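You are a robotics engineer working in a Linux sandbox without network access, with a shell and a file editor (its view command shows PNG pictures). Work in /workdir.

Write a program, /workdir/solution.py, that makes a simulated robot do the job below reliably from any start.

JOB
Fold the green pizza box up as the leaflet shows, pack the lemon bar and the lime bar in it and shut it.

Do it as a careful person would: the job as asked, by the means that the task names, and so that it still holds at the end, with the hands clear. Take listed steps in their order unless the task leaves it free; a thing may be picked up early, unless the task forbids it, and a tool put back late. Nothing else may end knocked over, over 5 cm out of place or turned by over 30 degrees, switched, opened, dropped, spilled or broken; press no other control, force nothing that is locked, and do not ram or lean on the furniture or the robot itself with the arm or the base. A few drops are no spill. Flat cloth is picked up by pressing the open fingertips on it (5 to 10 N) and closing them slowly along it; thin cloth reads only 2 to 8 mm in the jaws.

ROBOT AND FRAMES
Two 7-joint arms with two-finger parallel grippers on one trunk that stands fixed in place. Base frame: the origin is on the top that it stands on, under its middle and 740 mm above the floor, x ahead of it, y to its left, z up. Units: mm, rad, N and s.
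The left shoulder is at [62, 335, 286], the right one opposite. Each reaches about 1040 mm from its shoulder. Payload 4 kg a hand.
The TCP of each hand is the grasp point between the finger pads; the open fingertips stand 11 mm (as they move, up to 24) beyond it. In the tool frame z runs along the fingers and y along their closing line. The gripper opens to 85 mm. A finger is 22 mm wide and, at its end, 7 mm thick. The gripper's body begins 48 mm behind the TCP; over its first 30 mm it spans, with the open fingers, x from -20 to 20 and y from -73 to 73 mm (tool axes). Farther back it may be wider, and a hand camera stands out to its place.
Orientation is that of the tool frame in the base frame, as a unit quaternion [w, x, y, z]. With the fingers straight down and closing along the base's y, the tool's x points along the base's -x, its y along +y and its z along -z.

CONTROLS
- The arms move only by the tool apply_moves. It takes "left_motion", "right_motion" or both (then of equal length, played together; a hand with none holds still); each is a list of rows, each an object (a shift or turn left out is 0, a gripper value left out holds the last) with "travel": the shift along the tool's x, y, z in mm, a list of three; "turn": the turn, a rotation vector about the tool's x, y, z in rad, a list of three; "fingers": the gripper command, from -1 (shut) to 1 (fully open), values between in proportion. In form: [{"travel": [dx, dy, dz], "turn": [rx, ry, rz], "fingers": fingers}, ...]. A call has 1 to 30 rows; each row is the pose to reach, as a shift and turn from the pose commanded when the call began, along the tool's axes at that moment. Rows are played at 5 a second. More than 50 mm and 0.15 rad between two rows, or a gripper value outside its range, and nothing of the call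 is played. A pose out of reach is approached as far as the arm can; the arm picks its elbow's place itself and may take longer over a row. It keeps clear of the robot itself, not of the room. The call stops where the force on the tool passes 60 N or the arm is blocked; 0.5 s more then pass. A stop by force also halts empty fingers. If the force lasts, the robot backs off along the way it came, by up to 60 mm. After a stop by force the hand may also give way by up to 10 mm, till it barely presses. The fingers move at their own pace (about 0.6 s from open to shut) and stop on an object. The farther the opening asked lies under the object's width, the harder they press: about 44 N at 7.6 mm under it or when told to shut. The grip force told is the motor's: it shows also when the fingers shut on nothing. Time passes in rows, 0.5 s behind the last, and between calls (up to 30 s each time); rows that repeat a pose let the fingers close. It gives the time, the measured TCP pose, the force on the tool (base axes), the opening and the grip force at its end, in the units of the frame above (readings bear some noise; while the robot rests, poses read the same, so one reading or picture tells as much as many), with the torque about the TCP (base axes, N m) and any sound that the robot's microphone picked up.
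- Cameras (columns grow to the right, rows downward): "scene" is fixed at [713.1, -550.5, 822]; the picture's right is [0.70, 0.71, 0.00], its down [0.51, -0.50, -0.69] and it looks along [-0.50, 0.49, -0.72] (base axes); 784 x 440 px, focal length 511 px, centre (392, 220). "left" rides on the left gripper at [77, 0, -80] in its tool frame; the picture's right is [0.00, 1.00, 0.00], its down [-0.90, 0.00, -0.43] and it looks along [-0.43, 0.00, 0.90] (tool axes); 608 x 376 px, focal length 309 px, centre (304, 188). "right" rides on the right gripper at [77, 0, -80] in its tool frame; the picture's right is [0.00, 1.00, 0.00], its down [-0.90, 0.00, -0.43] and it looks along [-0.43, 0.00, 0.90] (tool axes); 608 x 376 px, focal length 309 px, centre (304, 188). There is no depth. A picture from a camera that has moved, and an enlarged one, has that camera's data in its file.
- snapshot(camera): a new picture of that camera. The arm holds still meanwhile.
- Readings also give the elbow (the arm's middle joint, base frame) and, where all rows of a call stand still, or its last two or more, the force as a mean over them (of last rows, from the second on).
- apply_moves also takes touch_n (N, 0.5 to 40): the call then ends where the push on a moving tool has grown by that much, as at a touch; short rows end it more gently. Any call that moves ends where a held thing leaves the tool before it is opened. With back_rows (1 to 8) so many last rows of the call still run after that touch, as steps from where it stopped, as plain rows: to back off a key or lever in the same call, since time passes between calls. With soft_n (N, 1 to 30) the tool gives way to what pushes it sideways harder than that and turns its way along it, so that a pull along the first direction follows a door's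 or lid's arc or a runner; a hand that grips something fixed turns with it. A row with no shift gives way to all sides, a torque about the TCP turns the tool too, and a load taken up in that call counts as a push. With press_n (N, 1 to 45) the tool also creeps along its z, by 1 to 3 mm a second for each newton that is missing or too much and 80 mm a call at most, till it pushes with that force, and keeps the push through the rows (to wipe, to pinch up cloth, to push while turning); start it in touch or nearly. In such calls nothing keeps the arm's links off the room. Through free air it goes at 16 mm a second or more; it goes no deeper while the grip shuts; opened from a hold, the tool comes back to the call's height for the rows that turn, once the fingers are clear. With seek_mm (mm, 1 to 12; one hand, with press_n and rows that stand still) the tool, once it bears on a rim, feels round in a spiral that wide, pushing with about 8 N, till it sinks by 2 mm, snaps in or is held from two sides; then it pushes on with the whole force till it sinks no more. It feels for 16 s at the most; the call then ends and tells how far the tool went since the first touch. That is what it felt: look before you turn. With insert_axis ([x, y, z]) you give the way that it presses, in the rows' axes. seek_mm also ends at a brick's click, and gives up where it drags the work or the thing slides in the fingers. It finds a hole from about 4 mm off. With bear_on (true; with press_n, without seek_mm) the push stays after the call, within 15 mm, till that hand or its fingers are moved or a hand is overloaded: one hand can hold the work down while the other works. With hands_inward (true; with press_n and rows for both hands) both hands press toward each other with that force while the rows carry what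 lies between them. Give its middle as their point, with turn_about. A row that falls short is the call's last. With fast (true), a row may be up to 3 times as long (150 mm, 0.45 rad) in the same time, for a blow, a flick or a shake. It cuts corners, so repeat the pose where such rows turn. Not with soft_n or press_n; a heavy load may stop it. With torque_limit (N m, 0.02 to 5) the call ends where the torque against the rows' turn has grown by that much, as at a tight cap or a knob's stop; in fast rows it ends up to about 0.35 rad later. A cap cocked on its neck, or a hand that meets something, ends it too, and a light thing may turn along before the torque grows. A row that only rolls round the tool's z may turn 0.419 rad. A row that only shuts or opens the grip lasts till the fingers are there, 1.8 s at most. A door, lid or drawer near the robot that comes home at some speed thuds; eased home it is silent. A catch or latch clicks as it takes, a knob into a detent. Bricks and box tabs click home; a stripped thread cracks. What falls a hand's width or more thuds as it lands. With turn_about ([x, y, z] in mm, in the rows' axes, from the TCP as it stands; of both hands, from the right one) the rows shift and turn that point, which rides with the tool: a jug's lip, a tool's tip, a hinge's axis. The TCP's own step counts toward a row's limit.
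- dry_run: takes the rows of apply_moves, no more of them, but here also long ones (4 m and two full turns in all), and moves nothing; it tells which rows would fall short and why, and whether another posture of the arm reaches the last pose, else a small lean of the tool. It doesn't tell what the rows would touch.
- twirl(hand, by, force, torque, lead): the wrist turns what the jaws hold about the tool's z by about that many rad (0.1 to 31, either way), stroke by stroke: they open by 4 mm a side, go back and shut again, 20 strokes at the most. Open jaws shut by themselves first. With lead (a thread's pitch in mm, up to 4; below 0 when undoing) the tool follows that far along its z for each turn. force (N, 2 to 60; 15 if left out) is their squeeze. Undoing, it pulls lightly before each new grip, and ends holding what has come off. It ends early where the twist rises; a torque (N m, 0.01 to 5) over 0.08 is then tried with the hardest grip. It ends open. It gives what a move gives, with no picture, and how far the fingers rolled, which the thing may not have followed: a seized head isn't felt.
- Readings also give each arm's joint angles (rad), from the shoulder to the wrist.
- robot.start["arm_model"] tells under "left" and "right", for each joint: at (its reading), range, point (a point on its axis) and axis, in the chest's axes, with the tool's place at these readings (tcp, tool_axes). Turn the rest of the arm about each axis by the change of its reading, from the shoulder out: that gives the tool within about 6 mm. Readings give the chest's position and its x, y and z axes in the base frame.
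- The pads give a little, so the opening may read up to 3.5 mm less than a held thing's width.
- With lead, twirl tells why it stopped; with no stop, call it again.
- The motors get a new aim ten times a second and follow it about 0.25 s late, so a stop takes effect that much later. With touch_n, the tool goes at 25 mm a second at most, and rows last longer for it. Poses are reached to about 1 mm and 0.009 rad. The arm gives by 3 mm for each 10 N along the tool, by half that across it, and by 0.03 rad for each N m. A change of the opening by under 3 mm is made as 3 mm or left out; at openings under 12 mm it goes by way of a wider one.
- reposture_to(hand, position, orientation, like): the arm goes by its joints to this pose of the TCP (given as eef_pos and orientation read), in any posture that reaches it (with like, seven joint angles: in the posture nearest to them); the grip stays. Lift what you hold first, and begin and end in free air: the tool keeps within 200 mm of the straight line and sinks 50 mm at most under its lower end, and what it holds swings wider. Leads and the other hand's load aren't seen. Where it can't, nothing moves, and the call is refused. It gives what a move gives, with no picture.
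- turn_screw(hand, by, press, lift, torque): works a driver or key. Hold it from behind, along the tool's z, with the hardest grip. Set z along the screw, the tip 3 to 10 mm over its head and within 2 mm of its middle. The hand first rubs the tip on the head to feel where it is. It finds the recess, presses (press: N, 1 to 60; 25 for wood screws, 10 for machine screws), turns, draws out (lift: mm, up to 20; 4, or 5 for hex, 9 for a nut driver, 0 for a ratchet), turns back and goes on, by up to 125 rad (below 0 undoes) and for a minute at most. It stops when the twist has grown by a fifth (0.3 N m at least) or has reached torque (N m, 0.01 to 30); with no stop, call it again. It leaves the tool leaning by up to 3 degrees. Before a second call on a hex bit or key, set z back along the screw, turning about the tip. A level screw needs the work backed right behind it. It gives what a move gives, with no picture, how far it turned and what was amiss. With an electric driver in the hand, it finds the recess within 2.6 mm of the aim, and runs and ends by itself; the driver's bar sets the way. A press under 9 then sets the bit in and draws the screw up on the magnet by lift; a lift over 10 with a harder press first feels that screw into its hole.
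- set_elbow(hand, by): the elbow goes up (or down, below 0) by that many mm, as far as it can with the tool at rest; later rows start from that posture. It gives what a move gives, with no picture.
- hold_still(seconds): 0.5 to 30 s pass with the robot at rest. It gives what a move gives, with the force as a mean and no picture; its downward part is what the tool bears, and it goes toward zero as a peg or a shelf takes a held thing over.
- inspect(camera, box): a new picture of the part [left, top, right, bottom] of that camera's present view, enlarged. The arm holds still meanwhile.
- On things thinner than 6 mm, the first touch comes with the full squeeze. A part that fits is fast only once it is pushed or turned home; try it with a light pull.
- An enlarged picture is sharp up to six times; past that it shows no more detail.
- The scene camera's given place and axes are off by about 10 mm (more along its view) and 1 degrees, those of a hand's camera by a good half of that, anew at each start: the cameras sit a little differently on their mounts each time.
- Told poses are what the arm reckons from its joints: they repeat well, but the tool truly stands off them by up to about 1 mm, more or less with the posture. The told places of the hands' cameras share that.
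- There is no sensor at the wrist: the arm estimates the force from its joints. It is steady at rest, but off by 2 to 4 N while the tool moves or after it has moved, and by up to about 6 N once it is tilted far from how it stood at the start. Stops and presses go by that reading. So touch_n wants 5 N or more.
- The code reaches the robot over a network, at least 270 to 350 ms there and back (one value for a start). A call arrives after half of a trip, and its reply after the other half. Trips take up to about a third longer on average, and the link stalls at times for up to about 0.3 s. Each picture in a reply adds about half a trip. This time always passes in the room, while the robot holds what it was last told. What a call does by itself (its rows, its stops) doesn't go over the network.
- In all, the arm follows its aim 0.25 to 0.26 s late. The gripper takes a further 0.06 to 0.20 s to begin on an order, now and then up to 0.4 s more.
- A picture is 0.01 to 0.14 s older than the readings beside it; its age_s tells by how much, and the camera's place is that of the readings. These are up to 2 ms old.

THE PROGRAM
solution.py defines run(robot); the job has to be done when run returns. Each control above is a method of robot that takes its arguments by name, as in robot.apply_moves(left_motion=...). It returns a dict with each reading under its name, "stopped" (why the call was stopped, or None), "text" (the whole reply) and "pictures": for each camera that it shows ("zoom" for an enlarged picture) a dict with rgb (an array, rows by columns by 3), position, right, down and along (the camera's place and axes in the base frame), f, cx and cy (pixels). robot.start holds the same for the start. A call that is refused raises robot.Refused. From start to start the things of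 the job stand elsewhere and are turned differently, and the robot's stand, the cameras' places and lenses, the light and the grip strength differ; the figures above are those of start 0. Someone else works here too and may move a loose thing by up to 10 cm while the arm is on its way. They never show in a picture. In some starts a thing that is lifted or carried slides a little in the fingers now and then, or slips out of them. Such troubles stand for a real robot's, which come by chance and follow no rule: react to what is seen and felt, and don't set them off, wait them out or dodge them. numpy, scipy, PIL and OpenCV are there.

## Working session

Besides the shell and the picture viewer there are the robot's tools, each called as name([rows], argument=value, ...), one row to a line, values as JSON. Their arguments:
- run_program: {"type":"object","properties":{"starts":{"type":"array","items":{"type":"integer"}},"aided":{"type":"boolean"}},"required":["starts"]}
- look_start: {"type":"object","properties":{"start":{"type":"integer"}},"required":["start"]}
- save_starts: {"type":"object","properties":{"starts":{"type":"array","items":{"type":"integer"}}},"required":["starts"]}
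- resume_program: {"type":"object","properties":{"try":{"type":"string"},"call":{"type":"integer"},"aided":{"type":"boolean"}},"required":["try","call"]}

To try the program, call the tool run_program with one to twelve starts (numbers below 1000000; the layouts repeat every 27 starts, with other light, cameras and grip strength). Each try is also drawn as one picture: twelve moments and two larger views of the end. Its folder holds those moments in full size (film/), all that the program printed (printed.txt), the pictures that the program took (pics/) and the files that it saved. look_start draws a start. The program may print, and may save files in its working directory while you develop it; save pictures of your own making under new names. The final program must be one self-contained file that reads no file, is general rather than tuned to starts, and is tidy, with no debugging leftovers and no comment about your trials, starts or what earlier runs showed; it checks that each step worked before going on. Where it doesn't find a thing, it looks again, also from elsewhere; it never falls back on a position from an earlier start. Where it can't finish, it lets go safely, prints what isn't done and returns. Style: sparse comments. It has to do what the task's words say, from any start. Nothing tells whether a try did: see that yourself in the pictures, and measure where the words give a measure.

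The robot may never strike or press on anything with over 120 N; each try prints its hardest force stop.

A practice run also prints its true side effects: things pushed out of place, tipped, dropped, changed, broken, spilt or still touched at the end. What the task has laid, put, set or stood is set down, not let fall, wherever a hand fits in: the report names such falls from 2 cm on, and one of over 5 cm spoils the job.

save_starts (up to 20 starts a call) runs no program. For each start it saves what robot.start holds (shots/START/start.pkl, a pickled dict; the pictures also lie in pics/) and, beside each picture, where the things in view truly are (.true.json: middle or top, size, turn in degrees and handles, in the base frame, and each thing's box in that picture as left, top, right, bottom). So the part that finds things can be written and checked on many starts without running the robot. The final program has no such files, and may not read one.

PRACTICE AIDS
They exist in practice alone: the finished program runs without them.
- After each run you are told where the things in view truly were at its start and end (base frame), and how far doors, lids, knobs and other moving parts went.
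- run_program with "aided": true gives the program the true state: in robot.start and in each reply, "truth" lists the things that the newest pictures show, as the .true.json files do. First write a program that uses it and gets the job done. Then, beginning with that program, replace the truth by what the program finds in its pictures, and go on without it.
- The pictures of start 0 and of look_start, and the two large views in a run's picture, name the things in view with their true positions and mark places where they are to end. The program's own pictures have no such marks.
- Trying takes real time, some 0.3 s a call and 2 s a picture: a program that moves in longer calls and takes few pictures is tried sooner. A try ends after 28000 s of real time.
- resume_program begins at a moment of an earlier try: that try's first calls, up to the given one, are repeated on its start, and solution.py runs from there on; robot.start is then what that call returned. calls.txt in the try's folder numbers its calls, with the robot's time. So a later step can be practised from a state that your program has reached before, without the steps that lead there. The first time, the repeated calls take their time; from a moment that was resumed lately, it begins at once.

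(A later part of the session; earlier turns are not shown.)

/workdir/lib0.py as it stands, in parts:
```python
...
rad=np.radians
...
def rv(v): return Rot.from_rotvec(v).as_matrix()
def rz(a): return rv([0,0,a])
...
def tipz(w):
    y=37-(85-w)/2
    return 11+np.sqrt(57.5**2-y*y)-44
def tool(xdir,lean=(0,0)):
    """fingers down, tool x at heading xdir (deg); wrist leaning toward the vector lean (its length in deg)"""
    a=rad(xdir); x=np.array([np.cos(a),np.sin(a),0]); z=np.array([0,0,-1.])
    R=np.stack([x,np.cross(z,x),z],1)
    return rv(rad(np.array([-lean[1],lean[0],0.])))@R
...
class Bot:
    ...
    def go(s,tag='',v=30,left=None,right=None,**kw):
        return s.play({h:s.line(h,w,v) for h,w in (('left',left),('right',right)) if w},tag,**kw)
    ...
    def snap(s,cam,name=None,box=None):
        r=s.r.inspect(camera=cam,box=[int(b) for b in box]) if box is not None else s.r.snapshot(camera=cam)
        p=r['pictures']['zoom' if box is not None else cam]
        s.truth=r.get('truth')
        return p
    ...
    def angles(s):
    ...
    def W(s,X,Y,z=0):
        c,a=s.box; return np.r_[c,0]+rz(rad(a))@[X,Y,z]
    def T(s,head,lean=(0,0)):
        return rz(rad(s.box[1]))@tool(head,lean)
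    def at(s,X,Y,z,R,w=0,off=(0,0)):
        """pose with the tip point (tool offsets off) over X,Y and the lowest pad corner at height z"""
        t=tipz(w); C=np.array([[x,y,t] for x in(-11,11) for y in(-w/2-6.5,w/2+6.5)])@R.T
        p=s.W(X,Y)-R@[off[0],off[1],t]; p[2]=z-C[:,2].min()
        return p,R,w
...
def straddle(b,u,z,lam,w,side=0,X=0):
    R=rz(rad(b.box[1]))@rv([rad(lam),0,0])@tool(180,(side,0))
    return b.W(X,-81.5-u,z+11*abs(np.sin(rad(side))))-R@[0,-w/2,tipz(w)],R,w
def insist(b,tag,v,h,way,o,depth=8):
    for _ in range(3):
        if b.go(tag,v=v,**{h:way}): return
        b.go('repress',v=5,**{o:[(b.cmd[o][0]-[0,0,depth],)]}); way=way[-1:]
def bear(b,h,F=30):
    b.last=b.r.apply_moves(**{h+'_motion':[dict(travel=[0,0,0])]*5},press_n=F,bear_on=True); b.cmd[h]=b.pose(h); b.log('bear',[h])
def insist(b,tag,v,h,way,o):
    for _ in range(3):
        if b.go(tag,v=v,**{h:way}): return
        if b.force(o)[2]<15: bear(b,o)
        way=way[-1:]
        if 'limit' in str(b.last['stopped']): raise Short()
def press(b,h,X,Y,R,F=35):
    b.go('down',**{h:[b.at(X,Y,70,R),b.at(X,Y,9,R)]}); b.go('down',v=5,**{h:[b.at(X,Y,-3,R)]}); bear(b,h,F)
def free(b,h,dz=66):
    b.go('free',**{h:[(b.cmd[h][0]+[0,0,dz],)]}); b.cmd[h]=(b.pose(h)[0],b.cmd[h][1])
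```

resume_program(try="030_start26", call=70, aided=true)

```text
start 26: the program crashed; ended at 240 s after 22 calls; force stops 0; side effects: gift is still touched; gift inner is still touched; picture: runs/035_start26/film.png
truly, at the start (base frame, mm): green pizza box middle [203.0, -123.0, 2.0], turned 179.0 degrees; lemon bar middle [242.0, 140.0, 10.0], turned -119.0 degrees; green pizza box inside top [203.0, -125.0, 3.0], turned 179.0 degrees; lime bar middle [19.0, 144.0, 10.0], turned 160.0 degrees; green pizza box left back ear middle [303.0, -231.0, 2.0], turned to 0.0 degrees (shut 90.0, open 0.0); green pizza box left lid wing middle [291.0, -337.0, 2.0], turned to 0.0 degrees (shut 90.0, open 0.0); green pizza box left front ear middle [307.0, -17.0, 2.0], turned to -0.0 degrees (shut 90.0, open 0.0); green pizza box left side middle [305.0, -125.0, 2.0], turned to -0.0 degrees (shut 90.0, open 0.0); green pizza box lid middle [200.0, -332.0, 2.0], turned to 0.0 degrees (shut 90.0, open 0.0); green pizza box back wall middle [201.0, -230.0, 2.0], turned to -0.0 degrees (shut 90.0, open 0.0); green pizza box inner wall middle [206.0, 42.0, 2.0], turned to 0.0 degrees (shut 90.0, open 0.0); green pizza box lid flap middle [198.0, -429.0, 2.0], turned to 0.0 degrees (shut 90.0, open 0.0); green pizza box wall top middle [205.0, 13.0, 2.0], turned to -0.0 degrees (shut 90.0, open 0.0); green pizza box front wall middle [205.0, -16.0, 2.0], turned to -0.0 degrees (shut 90.0, open 0.0); green pizza box right lid wing middle [108.0, -334.0, 2.0], turned to 0.0 degrees (shut 90.0, open 0.0); green pizza box right back ear middle [99.0, -228.0, 2.0], turned to 0.0 degrees (shut 90.0, open 0.0)
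truly, at the end (base frame, mm): green pizza box middle [212.0, -131.0, 1.0], turned 179.0 degrees; lemon bar middle [242.0, 140.0, 10.0], turned -119.0 degrees; green pizza box inside top [212.0, -132.0, 3.0], turned 179.0 degrees; lime bar middle [19.0, 144.0, 10.0], turned 160.0 degrees; green pizza box inner wall middle [212.0, -81.0, 54.0], turned to 5.4 degrees (shut 90.0, open 0.0); green pizza box wall top middle [213.0, -53.0, 53.0], turned to 83.3 degrees (shut 90.0, open 0.0); green pizza box left back ear middle [260.0, -211.0, 27.0], turned to 86.1 degrees (shut 90.0, open 0.0); green pizza box right back ear middle [163.0, -206.0, 27.0], turned to 94.0 degrees (shut 90.0, open 0.0); green pizza box front wall middle [213.0, -49.0, 27.0], turned to 90.3 degrees (shut 90.0, open 0.0); green pizza box back wall middle [211.0, -238.0, 2.0], turned to 0.5 degrees (shut 90.0, open 0.0); green pizza box right front ear middle [165.0, -53.0, 27.0], turned to 92.3 degrees (shut 90.0, open 0.0); green pizza box left front ear middle [260.0, -53.0, 28.0], turned to 89.8 degrees (shut 90.0, open 0.0); green pizza box left side middle [289.0, -132.0, 27.0], turned to 89.0 degrees (shut 90.0, open 0.0); green pizza box right side middle [135.0, -130.0, 27.0], turned to 89.8 degrees (shut 90.0, open 0.0); green pizza box lid middle [210.0, -340.0, 2.0], turned to -0.5 degrees (shut 90.0, open 0.0); green pizza box left lid wing middle [301.0, -344.0, 2.0], turned to 0.0 degrees (shut 90.0, open 0.0)
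truly, parts that move: green pizza box left back ear turns from 90 (shut) to 0 (open) degrees: 0 at the start, 0 to 86.2 on the way, 86.1 at the end; green pizza box left lid wing turns from 90 (shut) to 0 (open) degrees: 0 at the start, 0 to 0 on the way, 0 at the end; green pizza box left front ear turns from 90 (shut) to 0 (open) degrees: -0 at the start, -0 to 93.8 on the way, 89.8 at the end; green pizza box left side turns from 90 (shut) to 0 (open) degrees: -0 at the start, -0 to 92 on the way, 89 at the end; green pizza box lid turns from 90 (shut) to 0 (open) degrees: 0 at the start, -0.5 to 0 on the way, -0.5 at the end; green pizza box back wall turns from 90 (shut) to 0 (open) degrees: -0 at the start, -0 to 0.5 on the way, 0.5 at the end; green pizza box inner wall turns from 90 (shut) to 0 (open) degrees: 0 at the start, 0 to 11.3 on the way, 5.4 at the end; green pizza box lid flap turns from 90 (shut) to 0 (open) degrees: 0 at the start, 0 to 0 on the way, 0 at the end
      T: pizza box=[212, -130, 2]y179 lemon bar=[242, 140, 10]y-119 lime bar=[19, 144, 10]y160 LS=92 RS=90 LBE=86 LFE=82 RBE=94 RFE=92 WT=1 L=-0
[207] bear |L F(1 -1 -1) |R e(0 0 0) w0 F(-1 -6 38)
      T: pizza box=[212, -130, 1]y179
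      T: WT=0
[213] edge1 |L e(3 0 0) w0 F(6 -1 2) |R F(-1 -5 38)
[215] lift |L e(3 1 -1) w0 F(6 -3 -3) |R F(-1 -5 38)
      T: LS=90 IW=3 WT=5 FW=16
[217] lift |L e(3 1 -1) w0 F(6 1 -1) |R F(-2 -5 38)
      T: LS=88 LFE=84 IW=4 FW=46 WT=6
[218] wait1 |L F(6 0 -1) |R F(-2 -5 38)
      T: LS=87
[220] off |L e(0 1 0) w0 F(1 -2 -2) |R F(-2 -5 38)
      T: LFE=82 FW=19 WT=0 IW=1
      T: pizza box=[212, -130, 2]y179
      T: pizza box=[212, -130, 1]y179
[226] bear |L F(1 -2 -2) |R e(0 0 0) w0 F(-2 -2 37)
[234] raise |L e(0 0 0) w0 F(1 0 0) |R F(-2 -2 37)
      T: IW=5 WT=6 FW=87 LFE=89 LS=86
[235] wt |L e(0 2 0) w0 F(-1 2 2) |R F(-2 -2 37)
      T: IW=11 WT=22 FW=91 LFE=91
[237] wt |L e(0 1 1) w0 F(0 0 2) |R F(-3 -1 34)
      T: IW=10 WT=55 LFE=94 RFE=94
[238] wt |L e(-1 0 4) w0 F(-8 16 23) |R F(2 -11 24)
      T: pizza box=[212, -131, 1]y179 IW=6 WT=83 FW=90 RFE=92 LFE=90 LS=89
[240] slide |L e(-1 15 4) w0 F(-4 4 9) |R F(1 -5 36) left hand out of reach, approached as far as the arm can: row 2 (row 2: the arm would meet the other arm; short by 7.0 mm and 0.0 rad)
      T: IW=5 BW=1
{'left': ([1.536, 0.606, 0.471, 1.929, -0.428, 0.67, 0.796], [75.1, 89.0, 629.9]), 'right': ([0.597, 0.56, 0.051, 2.484, -0.548, 0.297, -1.6], [247.9, -209.0, 642.0])}
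Traceback (most recent call last):
  File "solution.py", line 241, in run
    b.go('slide',v=8,left=[P(-49,51)])
    ~~~~^^^^^^^^^^^^^^^^^^^^^^^^^^^^^^
  File "solution.py", line 112, in go
    return s.play({h:s.line(h,w,v) for h,w in (('left',left),('right',right)) if w},tag,**kw)
           ~~~~~~^^^^^^^^^^^^^^^^^^^^^^^^^^^^^^^^^^^^^^^^^^^^^^^^^^^^^^^^^^^^^^^^^^^^^^^^^^^^
  File "solution.py", line 85, in play
    print({h:(s.last[h+'_joint angles'],s.last[h+'_elbow']) for h in HANDS}); raise Short()
                                                                              ^^^^^^^^^^^^^
<run_path>.Short
```

```bash
cd /workdir; sed -n 80,84p runs/035_start26/calls.txt | tr '\n' ';'
cat > e25.py <<'E'
def run(robot):
    b=Bot(robot); b.snap('scene'); b.angles(); b.box=b.tbox
    F=b.T(270)
    free(b,'right',20); b.box=b.tbox
    press(b,'right',-30,60,b.T(90,(-10,0)),35)
    P=lambda u,z:b.at(20,-81.5-u,z,F,0,(-11,0))
    b.go('to',left=[b.at(-60,-215,100,b.T(220)),P(115,80),P(115,20)])
    b.go('raise',v=10,left=[P(108*np.cos(a),80*np.sin(a)) for a in rad([20,35,45,55,65,75,85])]+[P(1.5,80)])
    b.go('wt',v=6,left=[P(-1.5*np.cos(a)-28*np.sin(a),52.5+28*np.cos(a)-1.5*np.sin(a)) for a in rad([15,30,45,60,75,90])])
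    b.go('slide',v=8,left=[P(-49,51)])
    O=lambda u,z:P(u-22,z)
    for A,r in (([15,30],22),([45,60],26),([70,80],30)):
        b.go('iw',v=6,left=[O(-7.3-r*np.cos(a)+1.5*np.sin(a),52.5-r*np.sin(a)-1.5*np.cos(a)) for a in rad(A)])
    b.go('home',v=4,left=[O(-4,21)])
    b.go('home',v=4,left=[O(0,21)])
    b.go('off',v=10,left=[O(-20,21),O(-20,70)])
E
cat lib0.py e25.py > solution.py
```

```text
80 216.7 s apply_moves;81 218.5 s hold_still;82 219.9 s apply_moves;83 220.9 s apply_moves;84 223.1 s apply_moves;
```

resume_program(try="035_start26", call=82, aided=true)

```text
start 26: the program ran to its end; ended at 248 s after 15 calls; force stops 0; side effects: gift is still touched; gift left side is still touched; picture: runs/036_start26/film.png
truly, at the start (base frame, mm): green pizza box middle [203.0, -123.0, 2.0], turned 179.0 degrees; lemon bar middle [242.0, 140.0, 10.0], turned -119.0 degrees; green pizza box inside top [203.0, -125.0, 3.0], turned 179.0 degrees; lime bar middle [19.0, 144.0, 10.0], turned 160.0 degrees; green pizza box left back ear middle [303.0, -231.0, 2.0], turned to 0.0 degrees (shut 90.0, open 0.0); green pizza box left lid wing middle [291.0, -337.0, 2.0], turned to 0.0 degrees (shut 90.0, open 0.0); green pizza box left front ear middle [307.0, -17.0, 2.0], turned to -0.0 degrees (shut 90.0, open 0.0); green pizza box left side middle [305.0, -125.0, 2.0], turned to -0.0 degrees (shut 90.0, open 0.0); green pizza box lid middle [200.0, -332.0, 2.0], turned to 0.0 degrees (shut 90.0, open 0.0); green pizza box back wall middle [201.0, -230.0, 2.0], turned to -0.0 degrees (shut 90.0, open 0.0); green pizza box inner wall middle [206.0, 42.0, 2.0], turned to 0.0 degrees (shut 90.0, open 0.0); green pizza box lid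 flap middle [198.0, -429.0, 2.0], turned to 0.0 degrees (shut 90.0, open 0.0); green pizza box wall top middle [205.0, 13.0, 2.0], turned to -0.0 degrees (shut 90.0, open 0.0); green pizza box front wall middle [205.0, -16.0, 2.0], turned to -0.0 degrees (shut 90.0, open 0.0); green pizza box right lid wing middle [108.0, -334.0, 2.0], turned to 0.0 degrees (shut 90.0, open 0.0); green pizza box right back ear middle [99.0, -228.0, 2.0], turned to 0.0 degrees (shut 90.0, open 0.0)
truly, at the end (base frame, mm): green pizza box middle [212.0, -128.0, 1.0], turned 179.0 degrees; lemon bar middle [242.0, 140.0, 10.0], turned -119.0 degrees; green pizza box inside top [212.0, -129.0, 3.0], turned 179.0 degrees; lime bar middle [19.0, 144.0, 10.0], turned 160.0 degrees; green pizza box left back ear middle [260.0, -209.0, 29.0], turned to 86.1 degrees (shut 90.0, open 0.0); green pizza box inner wall middle [214.0, -35.0, 63.0], turned to 48.5 degrees (shut 90.0, open 0.0); green pizza box back wall middle [210.0, -235.0, 2.0], turned to 0.4 degrees (shut 90.0, open 0.0); green pizza box left side middle [290.0, -129.0, 27.0], turned to 86.6 degrees (shut 90.0, open 0.0); green pizza box right front ear middle [167.0, -48.0, 27.0], turned to 89.6 degrees (shut 90.0, open 0.0); green pizza box right back ear middle [163.0, -203.0, 27.0], turned to 94.0 degrees (shut 90.0, open 0.0); green pizza box wall top middle [215.0, -14.0, 45.0], turned to 44.9 degrees (shut 90.0, open 0.0); green pizza box front wall middle [214.0, -30.0, 22.0], turned to 50.9 degrees (shut 90.0, open 0.0); green pizza box right side middle [136.0, -126.0, 27.0], turned to 89.8 degrees (shut 90.0, open 0.0); green pizza box lid middle [208.0, -337.0, 2.0], turned to -0.4 degrees (shut 90.0, open 0.0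); green pizza box left lid wing middle [299.0, -342.0, 2.0], turned to 0.0 degrees (shut 90.0, open 0.0); green pizza box right lid wing middle [116.0, -338.0, 2.0], turned to 0.0 degrees (shut 90.0, open 0.0)
truly, parts that move: green pizza box left back ear turns from 90 (shut) to 0 (open) degrees: 0 at the start, 0 to 86.2 on the way, 86.1 at the end; green pizza box left lid wing turns from 90 (shut) to 0 (open) degrees: 0 at the start, 0 to 0 on the way, 0 at the end; green pizza box left front ear turns from 90 (shut) to 0 (open) degrees: -0 at the start, -0 to 98.5 on the way, 84.5 at the end; green pizza box left side turns from 90 (shut) to 0 (open) degrees: -0 at the start, -0 to 92 on the way, 86.6 at the end; green pizza box lid turns from 90 (shut) to 0 (open) degrees: 0 at the start, -0.4 to 0 on the way, -0.4 at the end; green pizza box back wall turns from 90 (shut) to 0 (open) degrees: -0 at the start, -0 to 0.4 on the way, 0.4 at the end; green pizza box inner wall turns from 90 (shut) to 0 (open) degrees: 0 at the start, 0 to 92.9 on the way, 48.5 at the end; green pizza box lid flap turns from 90 (shut) to 0 (open) degrees: 0 at the start, 0 to 0 on the way, 0 at the end
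      T: pizza box=[212, -130, 1]y179 lemon bar=[242, 140, 10]y-119 lime bar=[19, 144, 10]y160 LS=87 RS=90 RFE=92 LFE=82 FW=19 RBE=94 LBE=86 IW=1 L=-0
      T: pizza box=[212, -130, 2]y179
[227] bear |L F(1 -2 -2) |R e(0 0 0) w0 F(-1 -1 36)
      T: pizza box=[212, -130, 1]y179 LS=86
[234] raise |L e(0 1 -1) w0 F(0 -1 -1) |R F(0 -1 36)
      T: IW=5 WT=6 LS=85 FW=87 LFE=89
[238] wt |L e(0 1 5) w0 F(-2 2 11) |R F(-1 -2 36)
      T: WT=75 IW=14 FW=91 RFE=97 LS=87 LFE=98
[239] slide |L e(1 2 3) w0 F(2 4 8) |R F(-2 -2 36)
      T: IW=15 WT=77 RFE=99 LFE=99
[240] iw |L e(1 -2 3) w0 F(1 -3 4) |R F(-3 -2 40)
      T: IW=47 WT=75 RFE=94 LS=88 LFE=94
[242] iw |L e(0 -3 2) w0 F(0 -3 3) |R F(-2 -2 35)
      T: IW=68 WT=79 FW=88 RFE=91 LFE=90
[243] iw |L e(1 -3 1) w0 F(0 -4 2) |R F(-2 -2 36)
      T: IW=86 WT=81 FW=89 RFE=90
[244] home |L e(1 -8 3) w0 F(1 -13 1) |R F(-3 -1 35)
      T: pizza box=[212, -129, 1]y179 IW=88 WT=80
[245] home |L e(2 -10 3) w0 F(2 -15 1) |R F(-4 2 34)
      T: pizza box=[212, -128, 1]y179 WT=77 IW=93
[248] off |L e(0 0 0) w0 F(1 -2 -2) |R F(-3 2 35)
      T: IW=49 LS=87 WT=45 FW=51 LFE=85
```

```bash
cd /workdir; sed -n 88,97p runs/036_start26/calls.txt | tr '\n' ';'
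cat > e26.py <<'E'
def run(robot):
    b=Bot(robot); b.snap('scene'); b.angles(); b.box=b.tbox
    F=b.T(270)
    bear(b,'right',35)
    P=lambda u,z:b.at(20,-81.5-u,z,F,0,(-11,0))
    O=lambda u,z:P(u-22,z)
    b.go('iw',v=6,left=[O(-16,27)])
    b.go('home',v=4,left=[O(-10,28)])
    b.go('home',v=4,left=[O(-5,30)])
    b.go('home',v=4,left=[O(-2,30)])
    b.go('drop',v=4,left=[O(-2,22)])
    b.go('drop',v=4,left=[O(-2,15)])
    b.go('drop',v=4,left=[O(-2,10)])
    b.go('drop',v=4,left=[O(-2,7)])
    b.go('off',v=10,left=[O(-20,18),O(-20,70)])
E
cat lib0.py e26.py > solution.py
```

```text
88 230.5 s apply_moves;89 234.5 s apply_moves;90 237.7 s apply_moves;91 239.1 s apply_moves;92 240.3 s apply_moves;93 241.8 s apply_moves;94 243.2 s apply_moves;95 244.4 s apply_moves;96 245.4 s apply_moves;97 247.6 s apply_moves;
```

resume_program(try="036_start26", call=93, aided=true)

```text
start 26: the program ran to its end; ended at 256 s after 11 calls; force stops 0; side effects: gift is still touched; gift left side is still touched; picture: runs/037_start26/film.png
truly, at the start (base frame, mm): green pizza box middle [203.0, -123.0, 2.0], turned 179.0 degrees; lemon bar middle [242.0, 140.0, 10.0], turned -119.0 degrees; green pizza box inside top [203.0, -125.0, 3.0], turned 179.0 degrees; lime bar middle [19.0, 144.0, 10.0], turned 160.0 degrees; green pizza box left back ear middle [303.0, -231.0, 2.0], turned to 0.0 degrees (shut 90.0, open 0.0); green pizza box left lid wing middle [291.0, -337.0, 2.0], turned to 0.0 degrees (shut 90.0, open 0.0); green pizza box left front ear middle [307.0, -17.0, 2.0], turned to -0.0 degrees (shut 90.0, open 0.0); green pizza box left side middle [305.0, -125.0, 2.0], turned to -0.0 degrees (shut 90.0, open 0.0); green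 pizza box lid middle [200.0, -332.0, 2.0], turned to 0.0 degrees (shut 90.0, open 0.0); green pizza box back wall middle [201.0, -230.0, 2.0], turned to -0.0 degrees (shut 90.0, open 0.0); green pizza box inner wall middle [206.0, 42.0, 2.0], turned to 0.0 degrees (shut 90.0, open 0.0); green pizza box lid flap middle [198.0, -429.0, 2.0], turned to 0.0 degrees (shut 90.0, open 0.0); green pizza box wall top middle [205.0, 13.0, 2.0], turned to -0.0 degrees (shut 90.0, open 0.0); green pizza box front wall middle [205.0, -16.0, 2.0], turned to -0.0 degrees (shut 90.0, open 0.0); green pizza box right lid wing middle [108.0, -334.0, 2.0], turned to 0.0 degrees (shut 90.0, open 0.0); green pizza box right back ear middle [99.0, -228.0, 2.0], turned to 0.0 degrees (shut 90.0, open 0.0)
truly, at the end (base frame, mm): green pizza box middle [213.0, -127.0, 1.0], turned 178.0 degrees; lemon bar middle [242.0, 140.0, 10.0], turned -119.0 degrees; green pizza box inside top [213.0, -129.0, 3.0], turned 178.0 degrees; lime bar middle [19.0, 144.0, 10.0], turned 160.0 degrees; green pizza box left back ear middle [260.0, -208.0, 28.0], turned to 86.1 degrees (shut 90.0, open 0.0); green pizza box inner wall middle [216.0, -37.0, 59.0], turned to 57.2 degrees (shut 90.0, open 0.0); green pizza box back wall middle [210.0, -234.0, 2.0], turned to 0.5 degrees (shut 90.0, open 0.0); green pizza box left side middle [291.0, -129.0, 27.0], turned to 86.7 degrees (shut 90.0, open 0.0); green pizza box right front ear middle [168.0, -47.0, 27.0], turned to 89.6 degrees (shut 90.0, open 0.0); green pizza box wall top middle [216.0, -14.0, 45.0], turned to 46.0 degrees (shut 90.0, open 0.0); green pizza box right back ear middle [163.0, -202.0, 27.0], turned to 94.0 degrees (shut 90.0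, open 0.0); green pizza box front wall middle [216.0, -29.0, 22.0], turned to 50.9 degrees (shut 90.0, open 0.0); green pizza box right side middle [136.0, -125.0, 27.0], turned to 89.8 degrees (shut 90.0, open 0.0); green pizza box left front ear middle [264.0, -47.0, 29.0], turned to 84.6 degrees (shut 90.0, open 0.0); green pizza box lid middle [207.0, -336.0, 2.0], turned to -0.5 degrees (shut 90.0, open 0.0); green pizza box left lid wing middle [299.0, -342.0, 2.0], turned to 0.0 degrees (shut 90.0, open 0.0)
truly, parts that move: green pizza box left back ear turns from 90 (shut) to 0 (open) degrees: 0 at the start, 0 to 86.1 on the way, 86.1 at the end; green pizza box left lid wing turns from 90 (shut) to 0 (open) degrees: 0 at the start, 0 to 0 on the way, 0 at the end; green pizza box left front ear turns from 90 (shut) to 0 (open) degrees: -0 at the start, -0 to 98.5 on the way, 84.6 at the end; green pizza box left side turns from 90 (shut) to 0 (open) degrees: -0 at the start, -0 to 88.3 on the way, 86.7 at the end; green pizza box lid turns from 90 (shut) to 0 (open) degrees: 0 at the start, -0.5 to 0 on the way, -0.5 at the end; green pizza box back wall turns from 90 (shut) to 0 (open) degrees: -0 at the start, -0 to 0.5 on the way, 0.5 at the end; green pizza box inner wall turns from 90 (shut) to 0 (open) degrees: 0 at the start, 0 to 99.7 on the way, 57.2 at the end; green pizza box lid flap turns from 90 (shut) to 0 (open) degrees: 0 at the start, 0 to 0 on the way, 0 at the end
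      T: pizza box=[212, -130, 1]y179 lemon bar=[242, 140, 10]y-119 lime bar=[19, 144, 10]y160 LBE=86 IW=68 WT=79 FW=88 RFE=91 LS=88 LFE=90 RS=90 RBE=94 L=-0
      T: WT=80 LFE=89
[244] bear |L F(0 -3 3) |R e(0 0 0) w0 F(-3 -2 34)
      T: RFE=90
[245] iw |L e(0 0 -1) w0 F(1 -4 1) |R F(-3 -2 35)
      T: IW=81 WT=82 FW=89
[246] home |L e(0 -3 -2) w0 F(1 -9 -3) |R F(-4 -2 36)
      T: pizza box=[212, -129, 2]y179 WT=80 IW=87 LFE=90
[248] home |L e(1 -4 -2) w0 F(3 -14 -5) |R F(-4 1 35)
      T: pizza box=[213, -128, 2]y179 WT=77 IW=93 BW=1
[249] home |L e(1 -6 -2) w0 F(3 -15 -6) |R F(-4 3 34)
      T: pizza box=[213, -127, 2]y179 WT=75 IW=96
[250] drop |L e(1 -6 4) w0 F(2 -11 7) |R F(-4 3 35)
      T: pizza box=[213, -127, 1]y178 WT=74 IW=98
[251] drop |L e(0 -7 4) w0 F(0 -14 8) |R F(-4 3 35)
[252] drop |L e(1 -7 4) w0 F(2 -15 9) |R F(-4 3 36)
      T: IW=99 WT=73
[253] drop |L e(0 -7 4) w0 F(1 -13 8) |R F(-4 4 35)
      T: IW=100
[256] off |L e(0 2 -3) w0 F(0 -1 -1) |R F(-3 4 34)
      T: IW=57 LS=87 WT=46 FW=51 LFE=85
```

```bash
cd /workdir
cat > e27.py <<'E'
def run(robot):
    b=Bot(robot); b.snap('scene'); b.angles(); b.box=b.tbox
    bear(b,'right',35)
    S=lambda u,z,lam,w:straddle(b,u,z,lam,w,-16,15)
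    b.go('turn',left=[(b.cmd['left'][0]+[0,0,30],),S(85,100,0,50),S(80,43,36,50)])
    G=lambda v,*way:insist(b,'roll',v,'left',list(way),'right')
    G(10,S(30,41,42,46),S(6,40,42,45))
    G(6,S(4,40,30,39),S(3,40,20,35))
    G(4,S(3,39,10,32))
    G(4,S(3,33,0,26))
    G(4,S(3,29,0,20))
    G(4,S(2,28,0,15))
    G(4,S(2,28,0,9),(None,),(None,))
    G(4,S(1,24,0,9))
    G(4,S(1,20,0,9))
    G(4,S(0,16,0,5),(None,),(None,))
    G(10,S(12,17,0,32),(None,),(None,))
    G(10,S(12,80,0,32))
E
cat lib0.py e27.py > solution.py; tail -2 runs/037_start26/calls.txt
```

```text
103 253.1 s apply_moves
104 255.7 s apply_moves
```

resume_program(try="037_start26", call=104, aided=true)

```text
start 26: the program ran to its end; ended at 284 s after 16 calls; force stops 0; side effects: gift is still touched; gift left side is still touched; picture: runs/038_start26/film.png
truly, at the start (base frame, mm): green pizza box middle [203.0, -123.0, 2.0], turned 179.0 degrees; lemon bar middle [242.0, 140.0, 10.0], turned -119.0 degrees; green pizza box inside top [203.0, -125.0, 3.0], turned 179.0 degrees; lime bar middle [19.0, 144.0, 10.0], turned 160.0 degrees; green pizza box left back ear middle [303.0, -231.0, 2.0], turned to 0.0 degrees (shut 90.0, open 0.0); green pizza box left lid wing middle [291.0, -337.0, 2.0], turned to 0.0 degrees (shut 90.0, open 0.0); green pizza box left front ear middle [307.0, -17.0, 2.0], turned to -0.0 degrees (shut 90.0, open 0.0); green pizza box left side middle [305.0, -125.0, 2.0], turned to -0.0 degrees (shut 90.0, open 0.0); green pizza box lid middle [200.0, -332.0, 2.0], turned to 0.0 degrees (shut 90.0, open 0.0); green pizza box back wall middle [201.0, -230.0, 2.0], turned to -0.0 degrees (shut 90.0, open 0.0); green pizza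 box inner wall middle [206.0, 42.0, 2.0], turned to 0.0 degrees (shut 90.0, open 0.0); green pizza box lid flap middle [198.0, -429.0, 2.0], turned to 0.0 degrees (shut 90.0, open 0.0); green pizza box wall top middle [205.0, 13.0, 2.0], turned to -0.0 degrees (shut 90.0, open 0.0); green pizza box front wall middle [205.0, -16.0, 2.0], turned to -0.0 degrees (shut 90.0, open 0.0); green pizza box right lid wing middle [108.0, -334.0, 2.0], turned to 0.0 degrees (shut 90.0, open 0.0); green pizza box right back ear middle [99.0, -228.0, 2.0], turned to 0.0 degrees (shut 90.0, open 0.0)
truly, at the end (base frame, mm): green pizza box middle [213.0, -127.0, 1.0], turned 178.0 degrees; lemon bar middle [242.0, 140.0, 10.0], turned -119.0 degrees; lime bar middle [19.0, 144.0, 10.0], turned 160.0 degrees; green pizza box left back ear middle [260.0, -209.0, 28.0], turned to 86.1 degrees (shut 90.0, open 0.0); green pizza box inner wall middle [216.0, -39.0, 56.0], turned to 63.7 degrees (shut 90.0, open 0.0); green pizza box back wall middle [210.0, -235.0, 2.0], turned to 0.5 degrees (shut 90.0, open 0.0); green pizza box wall top middle [216.0, -14.0, 45.0], turned to 46.0 degrees (shut 90.0, open 0.0); green pizza box left side middle [291.0, -130.0, 27.0], turned to 86.9 degrees (shut 90.0, open 0.0); green pizza box right back ear middle [163.0, -202.0, 27.0], turned to 94.0 degrees (shut 90.0, open 0.0); green pizza box front wall middle [216.0, -30.0, 22.0], turned to 51.2 degrees (shut 90.0, open 0.0); green pizza box right side middle [137.0, -125.0, 27.0], turned to 89.7 degrees (shut 90.0, open 0.0); green pizza box lid middle [207.0, -337.0, 2.0], turned to -0.5 degrees (shut 90.0, open 0.0); green pizza box left lid wing middle [299.0, -342.0, 2.0], turned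 to 0.0 degrees (shut 90.0, open 0.0); green pizza box right lid wing middle [115.0, -337.0, 2.0], turned to 0.0 degrees (shut 90.0, open 0.0); green pizza box lid flap middle [204.0, -434.0, 2.0], turned to 0.0 degrees (shut 90.0, open 0.0); leaflet middle [-207.0, -176.0, 133.0], turned 92.0 degrees
truly, parts that move: green pizza box left back ear turns from 90 (shut) to 0 (open) degrees: 0 at the start, 0 to 86.1 on the way, 86.1 at the end; green pizza box left lid wing turns from 90 (shut) to 0 (open) degrees: 0 at the start, 0 to 0 on the way, 0 at the end; green pizza box left front ear turns from 90 (shut) to 0 (open) degrees: -0 at the start, -0 to -0 on the way, -0 at the end; green pizza box left side turns from 90 (shut) to 0 (open) degrees: -0 at the start, -0 to 88.3 on the way, 86.9 at the end; green pizza box lid turns from 90 (shut) to 0 (open) degrees: 0 at the start, -0.5 to 0 on the way, -0.5 at the end; green pizza box back wall turns from 90 (shut) to 0 (open) degrees: -0 at the start, -0 to 0.5 on the way, 0.5 at the end; green pizza box inner wall turns from 90 (shut) to 0 (open) degrees: 0 at the start, 0 to 109.9 on the way, 63.7 at the end; green pizza box lid flap turns from 90 (shut) to 0 (open) degrees: 0 at the start, 0 to 0 on the way, 0 at the end
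      T: pizza box=[213, -127, 1]y178 lemon bar=[242, 140, 10]y-119 lime bar=[19, 144, 10]y160 LBE=86 IW=57 BW=1 LS=87 WT=46 RBE=94 FW=51 RS=90 L=-0
[258] bear |L F(0 -1 -1) |R e(0 0 0) w0 F(-3 3 38)
[263] turn |L e(1 0 0) w50 F(1 -2 0) |R F(-3 3 38)
[266] roll |L e(-1 1 -1) w44 F(2 0 -2) |R F(-2 3 38)
      T: FW=84 LS=86
[268] roll |L e(-1 0 0) w35 F(-1 1 0) |R F(-2 2 38)
      T: WT=47 FW=88
[269] roll |L e(0 0 0) w32 F(1 0 1) |R F(-2 2 38)
      T: WT=54 IW=64
[271] roll |L e(0 0 0) w26 F(1 -2 2) |R F(-3 2 38)
      T: WT=62 IW=81 LS=87
[273] roll |L e(0 0 1) w20 F(2 -3 0) |R F(-2 1 36) STOP row 2 (left hand): the held thing left the tool; the commanded p
      T: WT=65 IW=92
[274] roll |L e(0 0 1) w20 F(2 -2 2) |R F(-2 1 35)
[275] roll |L e(0 0 1) w16 F(0 -2 2) |R F(-3 1 36)
      T: WT=66 IW=100 FW=89 LS=88
[277] roll |L e(0 -1 0) w11 F(0 -3 1) |R F(-3 0 36)
      T: WT=68 IW=108 FW=90
[278] roll |L e(0 0 2) w10 F(0 -1 4) |R F(-3 0 35)
      T: WT=70
[279] roll |L e(0 0 3) w10 F(1 -2 6) |R F(-4 0 36)
[280] roll |L e(0 0 6) w10 F(0 -1 13) |R F(-4 1 35)
      T: IW=110 BW=0
[282] roll |L e(0 -1 0) w32 F(1 -3 0) |R F(-3 1 34)
      T: WT=62 IW=97 FW=88 BW=1
[284] roll |L e(0 0 0) w32 F(2 -2 -1) |R F(-2 1 35)
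      T: IW=64 WT=46 LS=87 FW=51
```

```bash
cd /workdir
cat >> lib0.py <<'E'
def cage(b,u,z,lam,w,side=0,X=0):
    """inner finger's tip edge at (u,z)"""
    R=rz(rad(b.box[1]))@rv([rad(lam),0,0])@tool(0,(side,0))
    return b.W(X,-81.5-u,z+11*abs(np.sin(rad(side))))-R@[0,-w/2,tipz(w)],R,w
E
cat > e28.py <<'E'
def run(robot):
    b=Bot(robot); b.snap('scene'); b.angles(); b.box=b.tbox
    free(b,'right',20); b.box=b.tbox
    press(b,'right',-40,60,b.T(90,(-10,0)),35)
    C=lambda u,z,lam,w,side=0:cage(b,u,z,lam,w,side,25)
    b.go('to',left=[b.at(-60,-215,110,b.T(120)),b.at(0,-215,110,b.T(50)),C(120,80,20,36),C(120,20,20,36)])
    b.go('raise',v=10,left=[C(107*np.cos(a)+7,107*np.sin(a)-17,20,36) for a in rad([20,30,40,50,60])]+[C(35,74,20,36),C(11,71,20,36)])
    G=lambda tag,v,*way:insist(b,tag,v,'left',list(way),'right')
    G('wt',6,C(2,73,20,36),C(-6,74,15,36))
    G('wt',6,C(-13,69,10,36),C(-18,63,5,36),C(-21,57,0,36),C(-23,51,0,36))
    G('iw',4,C(-25,46,0,28))
    G('iw',4,C(-23,39,0,25))
    G('iw',4,C(-18,32,0,20))
    G('iw',4,C(-13,28,0,15))
    G('iw',4,C(-8,26,0,9),(None,),(None,))
    free(b,'right',120)
    G('lean',8,C(-8,22,0,9,-48))
    for z in (14,9,4,0):
        G('palm',4,C(-8,z,0,9,-48))
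    G('open',10,C(-19,20,0,32,-48),(None,),(None,))
    G('up',10,C(-19,80,0,32,-20))
E
cat lib0.py e28.py > solution.py
```

```text
(no output)
```

resume_program(try="035_start26", call=82, aided=true)

```text
start 26: the program crashed; ended at 233 s after 6 calls; force stops 0; side effects: gift is still touched; gift left side is still touched; picture: runs/039_start26/film.png
truly, at the start (base frame, mm): green pizza box middle [203.0, -123.0, 2.0], turned 179.0 degrees; lemon bar middle [242.0, 140.0, 10.0], turned -119.0 degrees; green pizza box inside top [203.0, -125.0, 3.0], turned 179.0 degrees; lime bar middle [19.0, 144.0, 10.0], turned 160.0 degrees; green pizza box left back ear middle [303.0, -231.0, 2.0], turned to 0.0 degrees (shut 90.0, open 0.0); green pizza box left lid wing middle [291.0, -337.0, 2.0], turned to 0.0 degrees (shut 90.0, open 0.0); green pizza box left front ear middle [307.0, -17.0, 2.0], turned to -0.0 degrees (shut 90.0, open 0.0); green pizza box left side middle [305.0, -125.0, 2.0], turned to -0.0 degrees (shut 90.0, open 0.0); green pizza box lid middle [200.0, -332.0, 2.0], turned to 0.0 degrees (shut 90.0, open 0.0); green pizza box back wall middle [201.0, -230.0, 2.0], turned to -0.0 degrees (shut 90.0, open 0.0); green pizza box inner wall middle [206.0, 42.0, 2.0], turned to 0.0 degrees (shut 90.0, open 0.0); green pizza box lid flap middle [198.0, -429.0, 2.0], turned to 0.0 degrees (shut 90.0, open 0.0); green pizza box wall top middle [205.0, 13.0, 2.0], turned to -0.0 degrees (shut 90.0, open 0.0); green pizza box front wall middle [205.0, -16.0, 2.0], turned to -0.0 degrees (shut 90.0, open 0.0); green pizza box right lid wing middle [108.0, -334.0, 2.0], turned to 0.0 degrees (shut 90.0, open 0.0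); green pizza box right back ear middle [99.0, -228.0, 2.0], turned to 0.0 degrees (shut 90.0, open 0.0)
truly, at the end (base frame, mm): green pizza box middle [212.0, -130.0, 1.0], turned 179.0 degrees; lemon bar middle [242.0, 140.0, 10.0], turned -119.0 degrees; green pizza box inside top [212.0, -131.0, 3.0], turned 179.0 degrees; lime bar middle [19.0, 144.0, 10.0], turned 160.0 degrees; green pizza box left back ear middle [266.0, -210.0, 33.0], turned to 86.1 degrees (shut 90.0, open 0.0); green pizza box back wall middle [211.0, -237.0, 2.0], turned to 0.3 degrees (shut 90.0, open 0.0); green pizza box left side middle [294.0, -131.0, 26.0], turned to 76.9 degrees (shut 90.0, open 0.0); green pizza box right back ear middle [163.0, -205.0, 27.0], turned to 94.0 degrees (shut 90.0, open 0.0); green pizza box inner wall middle [214.0, 30.0, 29.0], turned to 0.8 degrees (shut 90.0, open 0.0); green pizza box wall top middle [213.0, 3.0, 19.0], turned to 0.4 degrees (shut 90.0, open 0.0); green pizza box right side middle [135.0, -129.0, 27.0], turned to 90.0 degrees (shut 90.0, open 0.0); green pizza box left front ear middle [267.0, -48.0, 33.0], turned to 81.8 degrees (shut 90.0, open 0.0); green pizza box front wall middle [213.0, -24.0, 10.0], turned to 18.9 degrees (shut 90.0, open 0.0); green pizza box lid middle [210.0, -339.0, 2.0], turned to -0.3 degrees (shut 90.0, open 0.0); green pizza box left lid wing middle [301.0, -343.0, 2.0], turned to 0.0 degrees (shut 90.0, open 0.0); green pizza box right front ear middle [166.0, -52.0, 27.0], turned to 92.2 degrees (shut 90.0, open 0.0)
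truly, parts that move: green pizza box left back ear turns from 90 (shut) to 0 (open) degrees: 0 at the start, 0 to 86.1 on the way, 86.1 at the end; green pizza box left lid wing turns from 90 (shut) to 0 (open) degrees: 0 at the start, 0 to 0 on the way, 0 at the end; green pizza box left front ear turns from 90 (shut) to 0 (open) degrees: -0 at the start, -0 to 81.8 on the way, 81.8 at the end; green pizza box left side turns from 90 (shut) to 0 (open) degrees: -0 at the start, -0 to 87.4 on the way, 76.9 at the end; green pizza box lid turns from 90 (shut) to 0 (open) degrees: 0 at the start, -0.3 to 0 on the way, -0.3 at the end; green pizza box back wall turns from 90 (shut) to 0 (open) degrees: -0 at the start, -0 to 0.3 on the way, 0.3 at the end; green pizza box inner wall turns from 90 (shut) to 0 (open) degrees: 0 at the start, 0 to 0.8 on the way, 0.8 at the end; green pizza box lid flap turns from 90 (shut) to 0 (open) degrees: 0 at the start, 0 to 0 on the way, 0 at the end
      T: pizza box=[212, -130, 1]y179 lemon bar=[242, 140, 10]y-119 lime bar=[19, 144, 10]y160 LS=87 RS=90 RFE=92 LFE=82 FW=19 RBE=94 LBE=86 IW=1 L=-0
      T: pizza box=[212, -130, 2]y179
      T: LS=85
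      T: LS=77
[227] bear |L F(1 -2 -2) |R e(0 0 0) w0 F(-2 -2 36)
      T: pizza box=[212, -130, 1]y179
{'left': ([0.375, 0.267, -0.586, 2.531, 0.086, 0.168, 1.899], [163.2, 296.0, 693.1]), 'right': ([0.623, 0.572, 0.159, 2.391, -0.476, 0.379, -1.613], [249.2, -200.9, 639.0])}
Traceback (most recent call last):
  File "solution.py", line 230, in run
    b.go('to',left=[b.at(-60,-215,110,b.T(120)),b.at(0,-215,110,b.T(50)),C(120,80,20,36),C(120,20,20,36)])
    ~~~~^^^^^^^^^^^^^^^^^^^^^^^^^^^^^^^^^^^^^^^^^^^^^^^^^^^^^^^^^^^^^^^^^^^^^^^^^^^^^^^^^^^^^^^^^^^^^^^^^^
  File "solution.py", line 112, in go
    return s.play({h:s.line(h,w,v) for h,w in (('left',left),('right',right)) if w},tag,**kw)
           ~~~~~~^^^^^^^^^^^^^^^^^^^^^^^^^^^^^^^^^^^^^^^^^^^^^^^^^^^^^^^^^^^^^^^^^^^^^^^^^^^^
  File "solution.py", line 85, in play
    print({h:(s.last[h+'_joint angles'],s.last[h+'_elbow']) for h in HANDS}); raise Short()
                                                                              ^^^^^^^^^^^^^
<run_path>.Short
```

```bash
cd /workdir; python3 - <<'E'
s=open('e28.py').read()
s=s.replace("press(b,'right',-40,60","press(b,'right',-22,62")
s=s.replace("C(120,80,20,36),C(120,20,20,36)","C(125,80,8,36,-10),C(125,20,8,36,-10)")
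s=s.replace("C(107*np.cos(a)+7,107*np.sin(a)-17,20,36)","C(107*np.cos(a)+13,107*np.sin(a)-15,8+a*12,36,-10)")
s=s.replace("[C(35,74,20,36),C(11,71,20,36)]","[C(35,74,20,36,-5),C(11,71,20,36)]")
open('e28.py','w').write(s)
E
cat lib0.py e28.py > solution.py
```

```text
(no output)
```

resume_program(try="035_start26", call=82, aided=true)

```text
start 26: the program ran to its end; ended at 274 s after 30 calls; force stops 0; side effects: gift is still touched; gift inner is still touched; picture: runs/040_start26/film.png
truly, at the start (base frame, mm): green pizza box middle [203.0, -123.0, 2.0], turned 179.0 degrees; lemon bar middle [242.0, 140.0, 10.0], turned -119.0 degrees; green pizza box inside top [203.0, -125.0, 3.0], turned 179.0 degrees; lime bar middle [19.0, 144.0, 10.0], turned 160.0 degrees; green pizza box left back ear middle [303.0, -231.0, 2.0], turned to 0.0 degrees (shut 90.0, open 0.0); green pizza box left lid wing middle [291.0, -337.0, 2.0], turned to 0.0 degrees (shut 90.0, open 0.0); green pizza box left front ear middle [307.0, -17.0, 2.0], turned to -0.0 degrees (shut 90.0, open 0.0); green pizza box left side middle [305.0, -125.0, 2.0], turned to -0.0 degrees (shut 90.0, open 0.0); green pizza box lid middle [200.0, -332.0, 2.0], turned to 0.0 degrees (shut 90.0, open 0.0); green pizza box back wall middle [201.0, -230.0, 2.0], turned to -0.0 degrees (shut 90.0, open 0.0); green pizza box inner wall middle [206.0, 42.0, 2.0], turned to 0.0 degrees (shut 90.0, open 0.0); green pizza box lid flap middle [198.0, -429.0, 2.0], turned to 0.0 degrees (shut 90.0, open 0.0); green pizza box wall top middle [205.0, 13.0, 2.0], turned to -0.0 degrees (shut 90.0, open 0.0); green pizza box front wall middle [205.0, -16.0, 2.0], turned to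 -0.0 degrees (shut 90.0, open 0.0); green pizza box right lid wing middle [108.0, -334.0, 2.0], turned to 0.0 degrees (shut 90.0, open 0.0); green pizza box right back ear middle [99.0, -228.0, 2.0], turned to 0.0 degrees (shut 90.0, open 0.0)
truly, at the end (base frame, mm): green pizza box middle [229.0, -132.0, 1.0], turned 179.0 degrees; lemon bar middle [242.0, 140.0, 10.0], turned -119.0 degrees; green pizza box inside top [229.0, -134.0, 3.0], turned 179.0 degrees; lime bar middle [19.0, 144.0, 10.0], turned 160.0 degrees; green pizza box right back ear middle [181.0, -208.0, 27.0], turned to 93.8 degrees (shut 90.0, open 0.0); green pizza box inner wall middle [230.0, -63.0, 70.0], turned to 2.0 degrees (shut 90.0, open 0.0); green pizza box back wall middle [228.0, -239.0, 2.0], turned to 0.3 degrees (shut 90.0, open 0.0); green pizza box left back ear middle [276.0, -213.0, 27.0], turned to 86.0 degrees (shut 90.0, open 0.0); green pizza box wall top middle [230.0, -40.0, 53.0], turned to 67.0 degrees (shut 90.0, open 0.0); green pizza box right front ear middle [183.0, -54.0, 27.0], turned to 90.6 degrees (shut 90.0, open 0.0); green pizza box front wall middle [230.0, -44.0, 26.0], turned to 74.4 degrees (shut 90.0, open 0.0); green pizza box right side middle [153.0, -131.0, 27.0], turned to 90.7 degrees (shut 90.0, open 0.0); green pizza box left side middle [305.0, -133.0, 27.0], turned to 90.3 degrees (shut 90.0, open 0.0); green pizza box left front ear middle [277.0, -54.0, 27.0], turned to 88.8 degrees (shut 90.0, open 0.0); green pizza box lid middle [227.0, -341.0, 2.0], turned to -0.3 degrees (shut 90.0, open 0.0); green pizza box right lid wing middle [135.0, -344.0, 2.0], turned to 0.0 degrees (shut 90.0, open 0.0)
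truly, parts that move: green pizza box left back ear turns from 90 (shut) to 0 (open) degrees: 0 at the start, 0 to 86.1 on the way, 86 at the end; green pizza box left lid wing turns from 90 (shut) to 0 (open) degrees: 0 at the start, 0 to 0 on the way, 0 at the end; green pizza box left front ear turns from 90 (shut) to 0 (open) degrees: -0 at the start, -0 to 101.6 on the way, 88.8 at the end; green pizza box left side turns from 90 (shut) to 0 (open) degrees: -0 at the start, -0 to 90.3 on the way, 90.3 at the end; green pizza box lid turns from 90 (shut) to 0 (open) degrees: 0 at the start, -0.4 to 0 on the way, -0.3 at the end; green pizza box back wall turns from 90 (shut) to 0 (open) degrees: -0 at the start, -0 to 0.4 on the way, 0.3 at the end; green pizza box inner wall turns from 90 (shut) to 0 (open) degrees: 0 at the start, 0 to 11.9 on the way, 2 at the end; green pizza box lid flap turns from 90 (shut) to 0 (open) degrees: 0 at the start, 0 to 0 on the way, 0 at the end
RFE=92 LFE=82 FW=19 RBE=94 LBE=86 IW=1 L=-0
      T: pizza box=[212, -130, 2]y179
[227] bear |L F(1 -2 -2) |R e(0 0 0) w0 F(0 -4 36)
      T: pizza box=[212, -130, 1]y179
[237] raise |L e(1 0 0) w36 F(2 -1 -1) |R F(0 -4 37)
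      T: IW=4 WT=4 FW=87 LS=85 LFE=89
[239] wt |L e(0 1 0) w37 F(2 1 -2) |R F(0 -4 37)
      T: IW=9 WT=11 FW=91 LFE=91
[242] wt |L e(1 -2 3) w40 F(2 -2 5) |R F(0 -4 36)
      T: IW=12 WT=46 LS=86 LFE=93
[243] iw |L e(1 0 5) w32 F(2 4 12) |R F(0 -4 36)
      T: IW=11 WT=51 RFE=94
[244] iw |L e(1 1 5) w31 F(1 4 13) |R F(0 -4 36)
      T: WT=59 IW=9 RFE=105 LFE=101
[246] iw |L e(1 1 8) w28 F(0 5 17) |R F(0 -4 36)
      T: WT=68 IW=4 RFE=106 LFE=102
[247] iw |L e(1 -2 9) w30 F(-1 2 19) |R F(0 -4 36)
      T: WT=72 RFE=104 LFE=100
[248] iw |L e(1 -4 8) w31 F(0 0 15) |R F(0 -4 36)
      T: WT=76 RFE=92 LFE=99
      T: pizza box=[212, -130, 2]y179 WT=77 FW=90 LFE=98 LS=87
[251] lean |L e(-8 -3 11) w32 F(0 -1 3) |R F(-2 -2 0) STOP row 4 (left hand): the held thing left the tool; the commanded p
      T: pizza box=[219, -130, 2]y179 WT=82 IW=5 FW=89 LFE=90 LS=90 L=0
[253] bear |L F(0 -1 3) |R e(0 0 0) w0 F(-1 -2 2)
[255] lean |L e(-6 -2 13) w33 F(2 -2 1) |R F(-2 -1 1) STOP row 3 (left hand): the held thing left the tool; the commanded p
      T: pizza box=[219, -132, 2]y179 WT=85 IW=6 FW=86 LFE=89
[256] bear |L F(2 -2 2) |R e(0 0 0) w0 F(-2 0 0)
      T: FW=87
[258] lean |L e(-6 -3 11) w33 F(-8 -1 25) |R F(-4 0 2)
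      T: WT=95 IW=3
[260] palm |L e(-5 -4 11) w35 F(2 -3 3) |R F(-4 0 1) STOP row 2 (left hand): the held thing left the tool; the commanded p
      T: pizza box=[229, -132, 2]y180 FW=89 IW=7 LFE=90 RS=91
[261] bear |L F(2 -3 4) |R e(0 0 0) w0 F(-2 -1 14)
      T: L=-0
[263] palm |L e(-6 -4 9) w36 F(-9 -8 22) |R F(-1 0 30)
      T: pizza box=[229, -132, 1]y180 RFE=91 WT=97 IW=8
[264] palm |L e(-6 -4 14) w36 F(-9 -4 35) |R F(-1 0 30)
      T: pizza box=[229, -132, 1]y179
[265] palm |L e(-6 -4 19) w36 F(-9 -2 46) |R F(-1 0 30)
[267] palm |L e(-6 -4 24) w35 F(1 -2 4) |R F(-1 0 30) STOP row 1 (left hand): the held thing left the tool; the commanded p
      T: WT=96 IW=6
[269] palm |L e(-6 -4 23) w36 F(-11 0 54) |R F(-1 0 30)
      T: WT=98 IW=7
[271] open |L e(-4 -3 6) w40 F(2 -2 4) |R F(-1 0 30) STOP row 2 (left hand): the held thing left the tool; the commanded p
      T: WT=95 FW=90 IW=6
[272] open |L e(0 0 0) w40 F(2 -2 5) |R F(-1 0 30)
      T: IW=5
[274] up |L e(-1 1 -2) w32 F(3 -1 -1) |R F(-1 0 30)
      T: IW=2 WT=67 FW=73 LFE=89
```

```bash
cd /workdir; ls runs/040_start26/film; sed -n 83,112p runs/040_start26/calls.txt | tr '\n' ';'; python3 - <<'E'
import cv2,glob,numpy as np
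fs=sorted(glob.glob('runs/040_start26/film/*.png'))[-4:]
T=[cv2.resize(cv2.imread(f)[150:360,200:480],None,fx=3,fy=3,interpolation=cv2.INTER_CUBIC) for f in fs]
cv2.imwrite('v/m.png',np.vstack([np.hstack(T[:2]),np.hstack(T[2:])]))
E
```

```text
00_219s.png
01_220s.png
02_220s.png
03_233s.png
04_233s.png
05_245s.png
06_245s.png
07_260s.png
08_260s.png
09_274s.png
10_274s.png
11_274s.png
83 220.2 s snapshot;84 221.5 s apply_moves;85 223.7 s apply_moves;86 225.0 s apply_moves;87 226.8 s apply_moves;88 232.9 s apply_moves;89 237.1 s apply_moves;90 238.7 s apply_moves;91 241.5 s apply_moves;92 243.0 s apply_moves;93 244.2 s apply_moves;94 245.5 s apply_moves;95 246.7 s apply_moves;96 248.1 s apply_moves;97 249.6 s apply_moves;98 251.4 s apply_moves;99 253.2 s apply_moves;100 254.7 s apply_moves;101 256.5 s apply_moves;102 257.7 s apply_moves;103 259.5 s apply_moves;104 261.3 s apply_moves;105 262.9 s apply_moves;106 264.1 s apply_moves;107 265.2 s apply_moves;108 266.8 s apply_moves;109 269.0 s apply_moves;110 270.8 s apply_moves;111 271.8 s apply_moves;112 273.8 s apply_moves;
```

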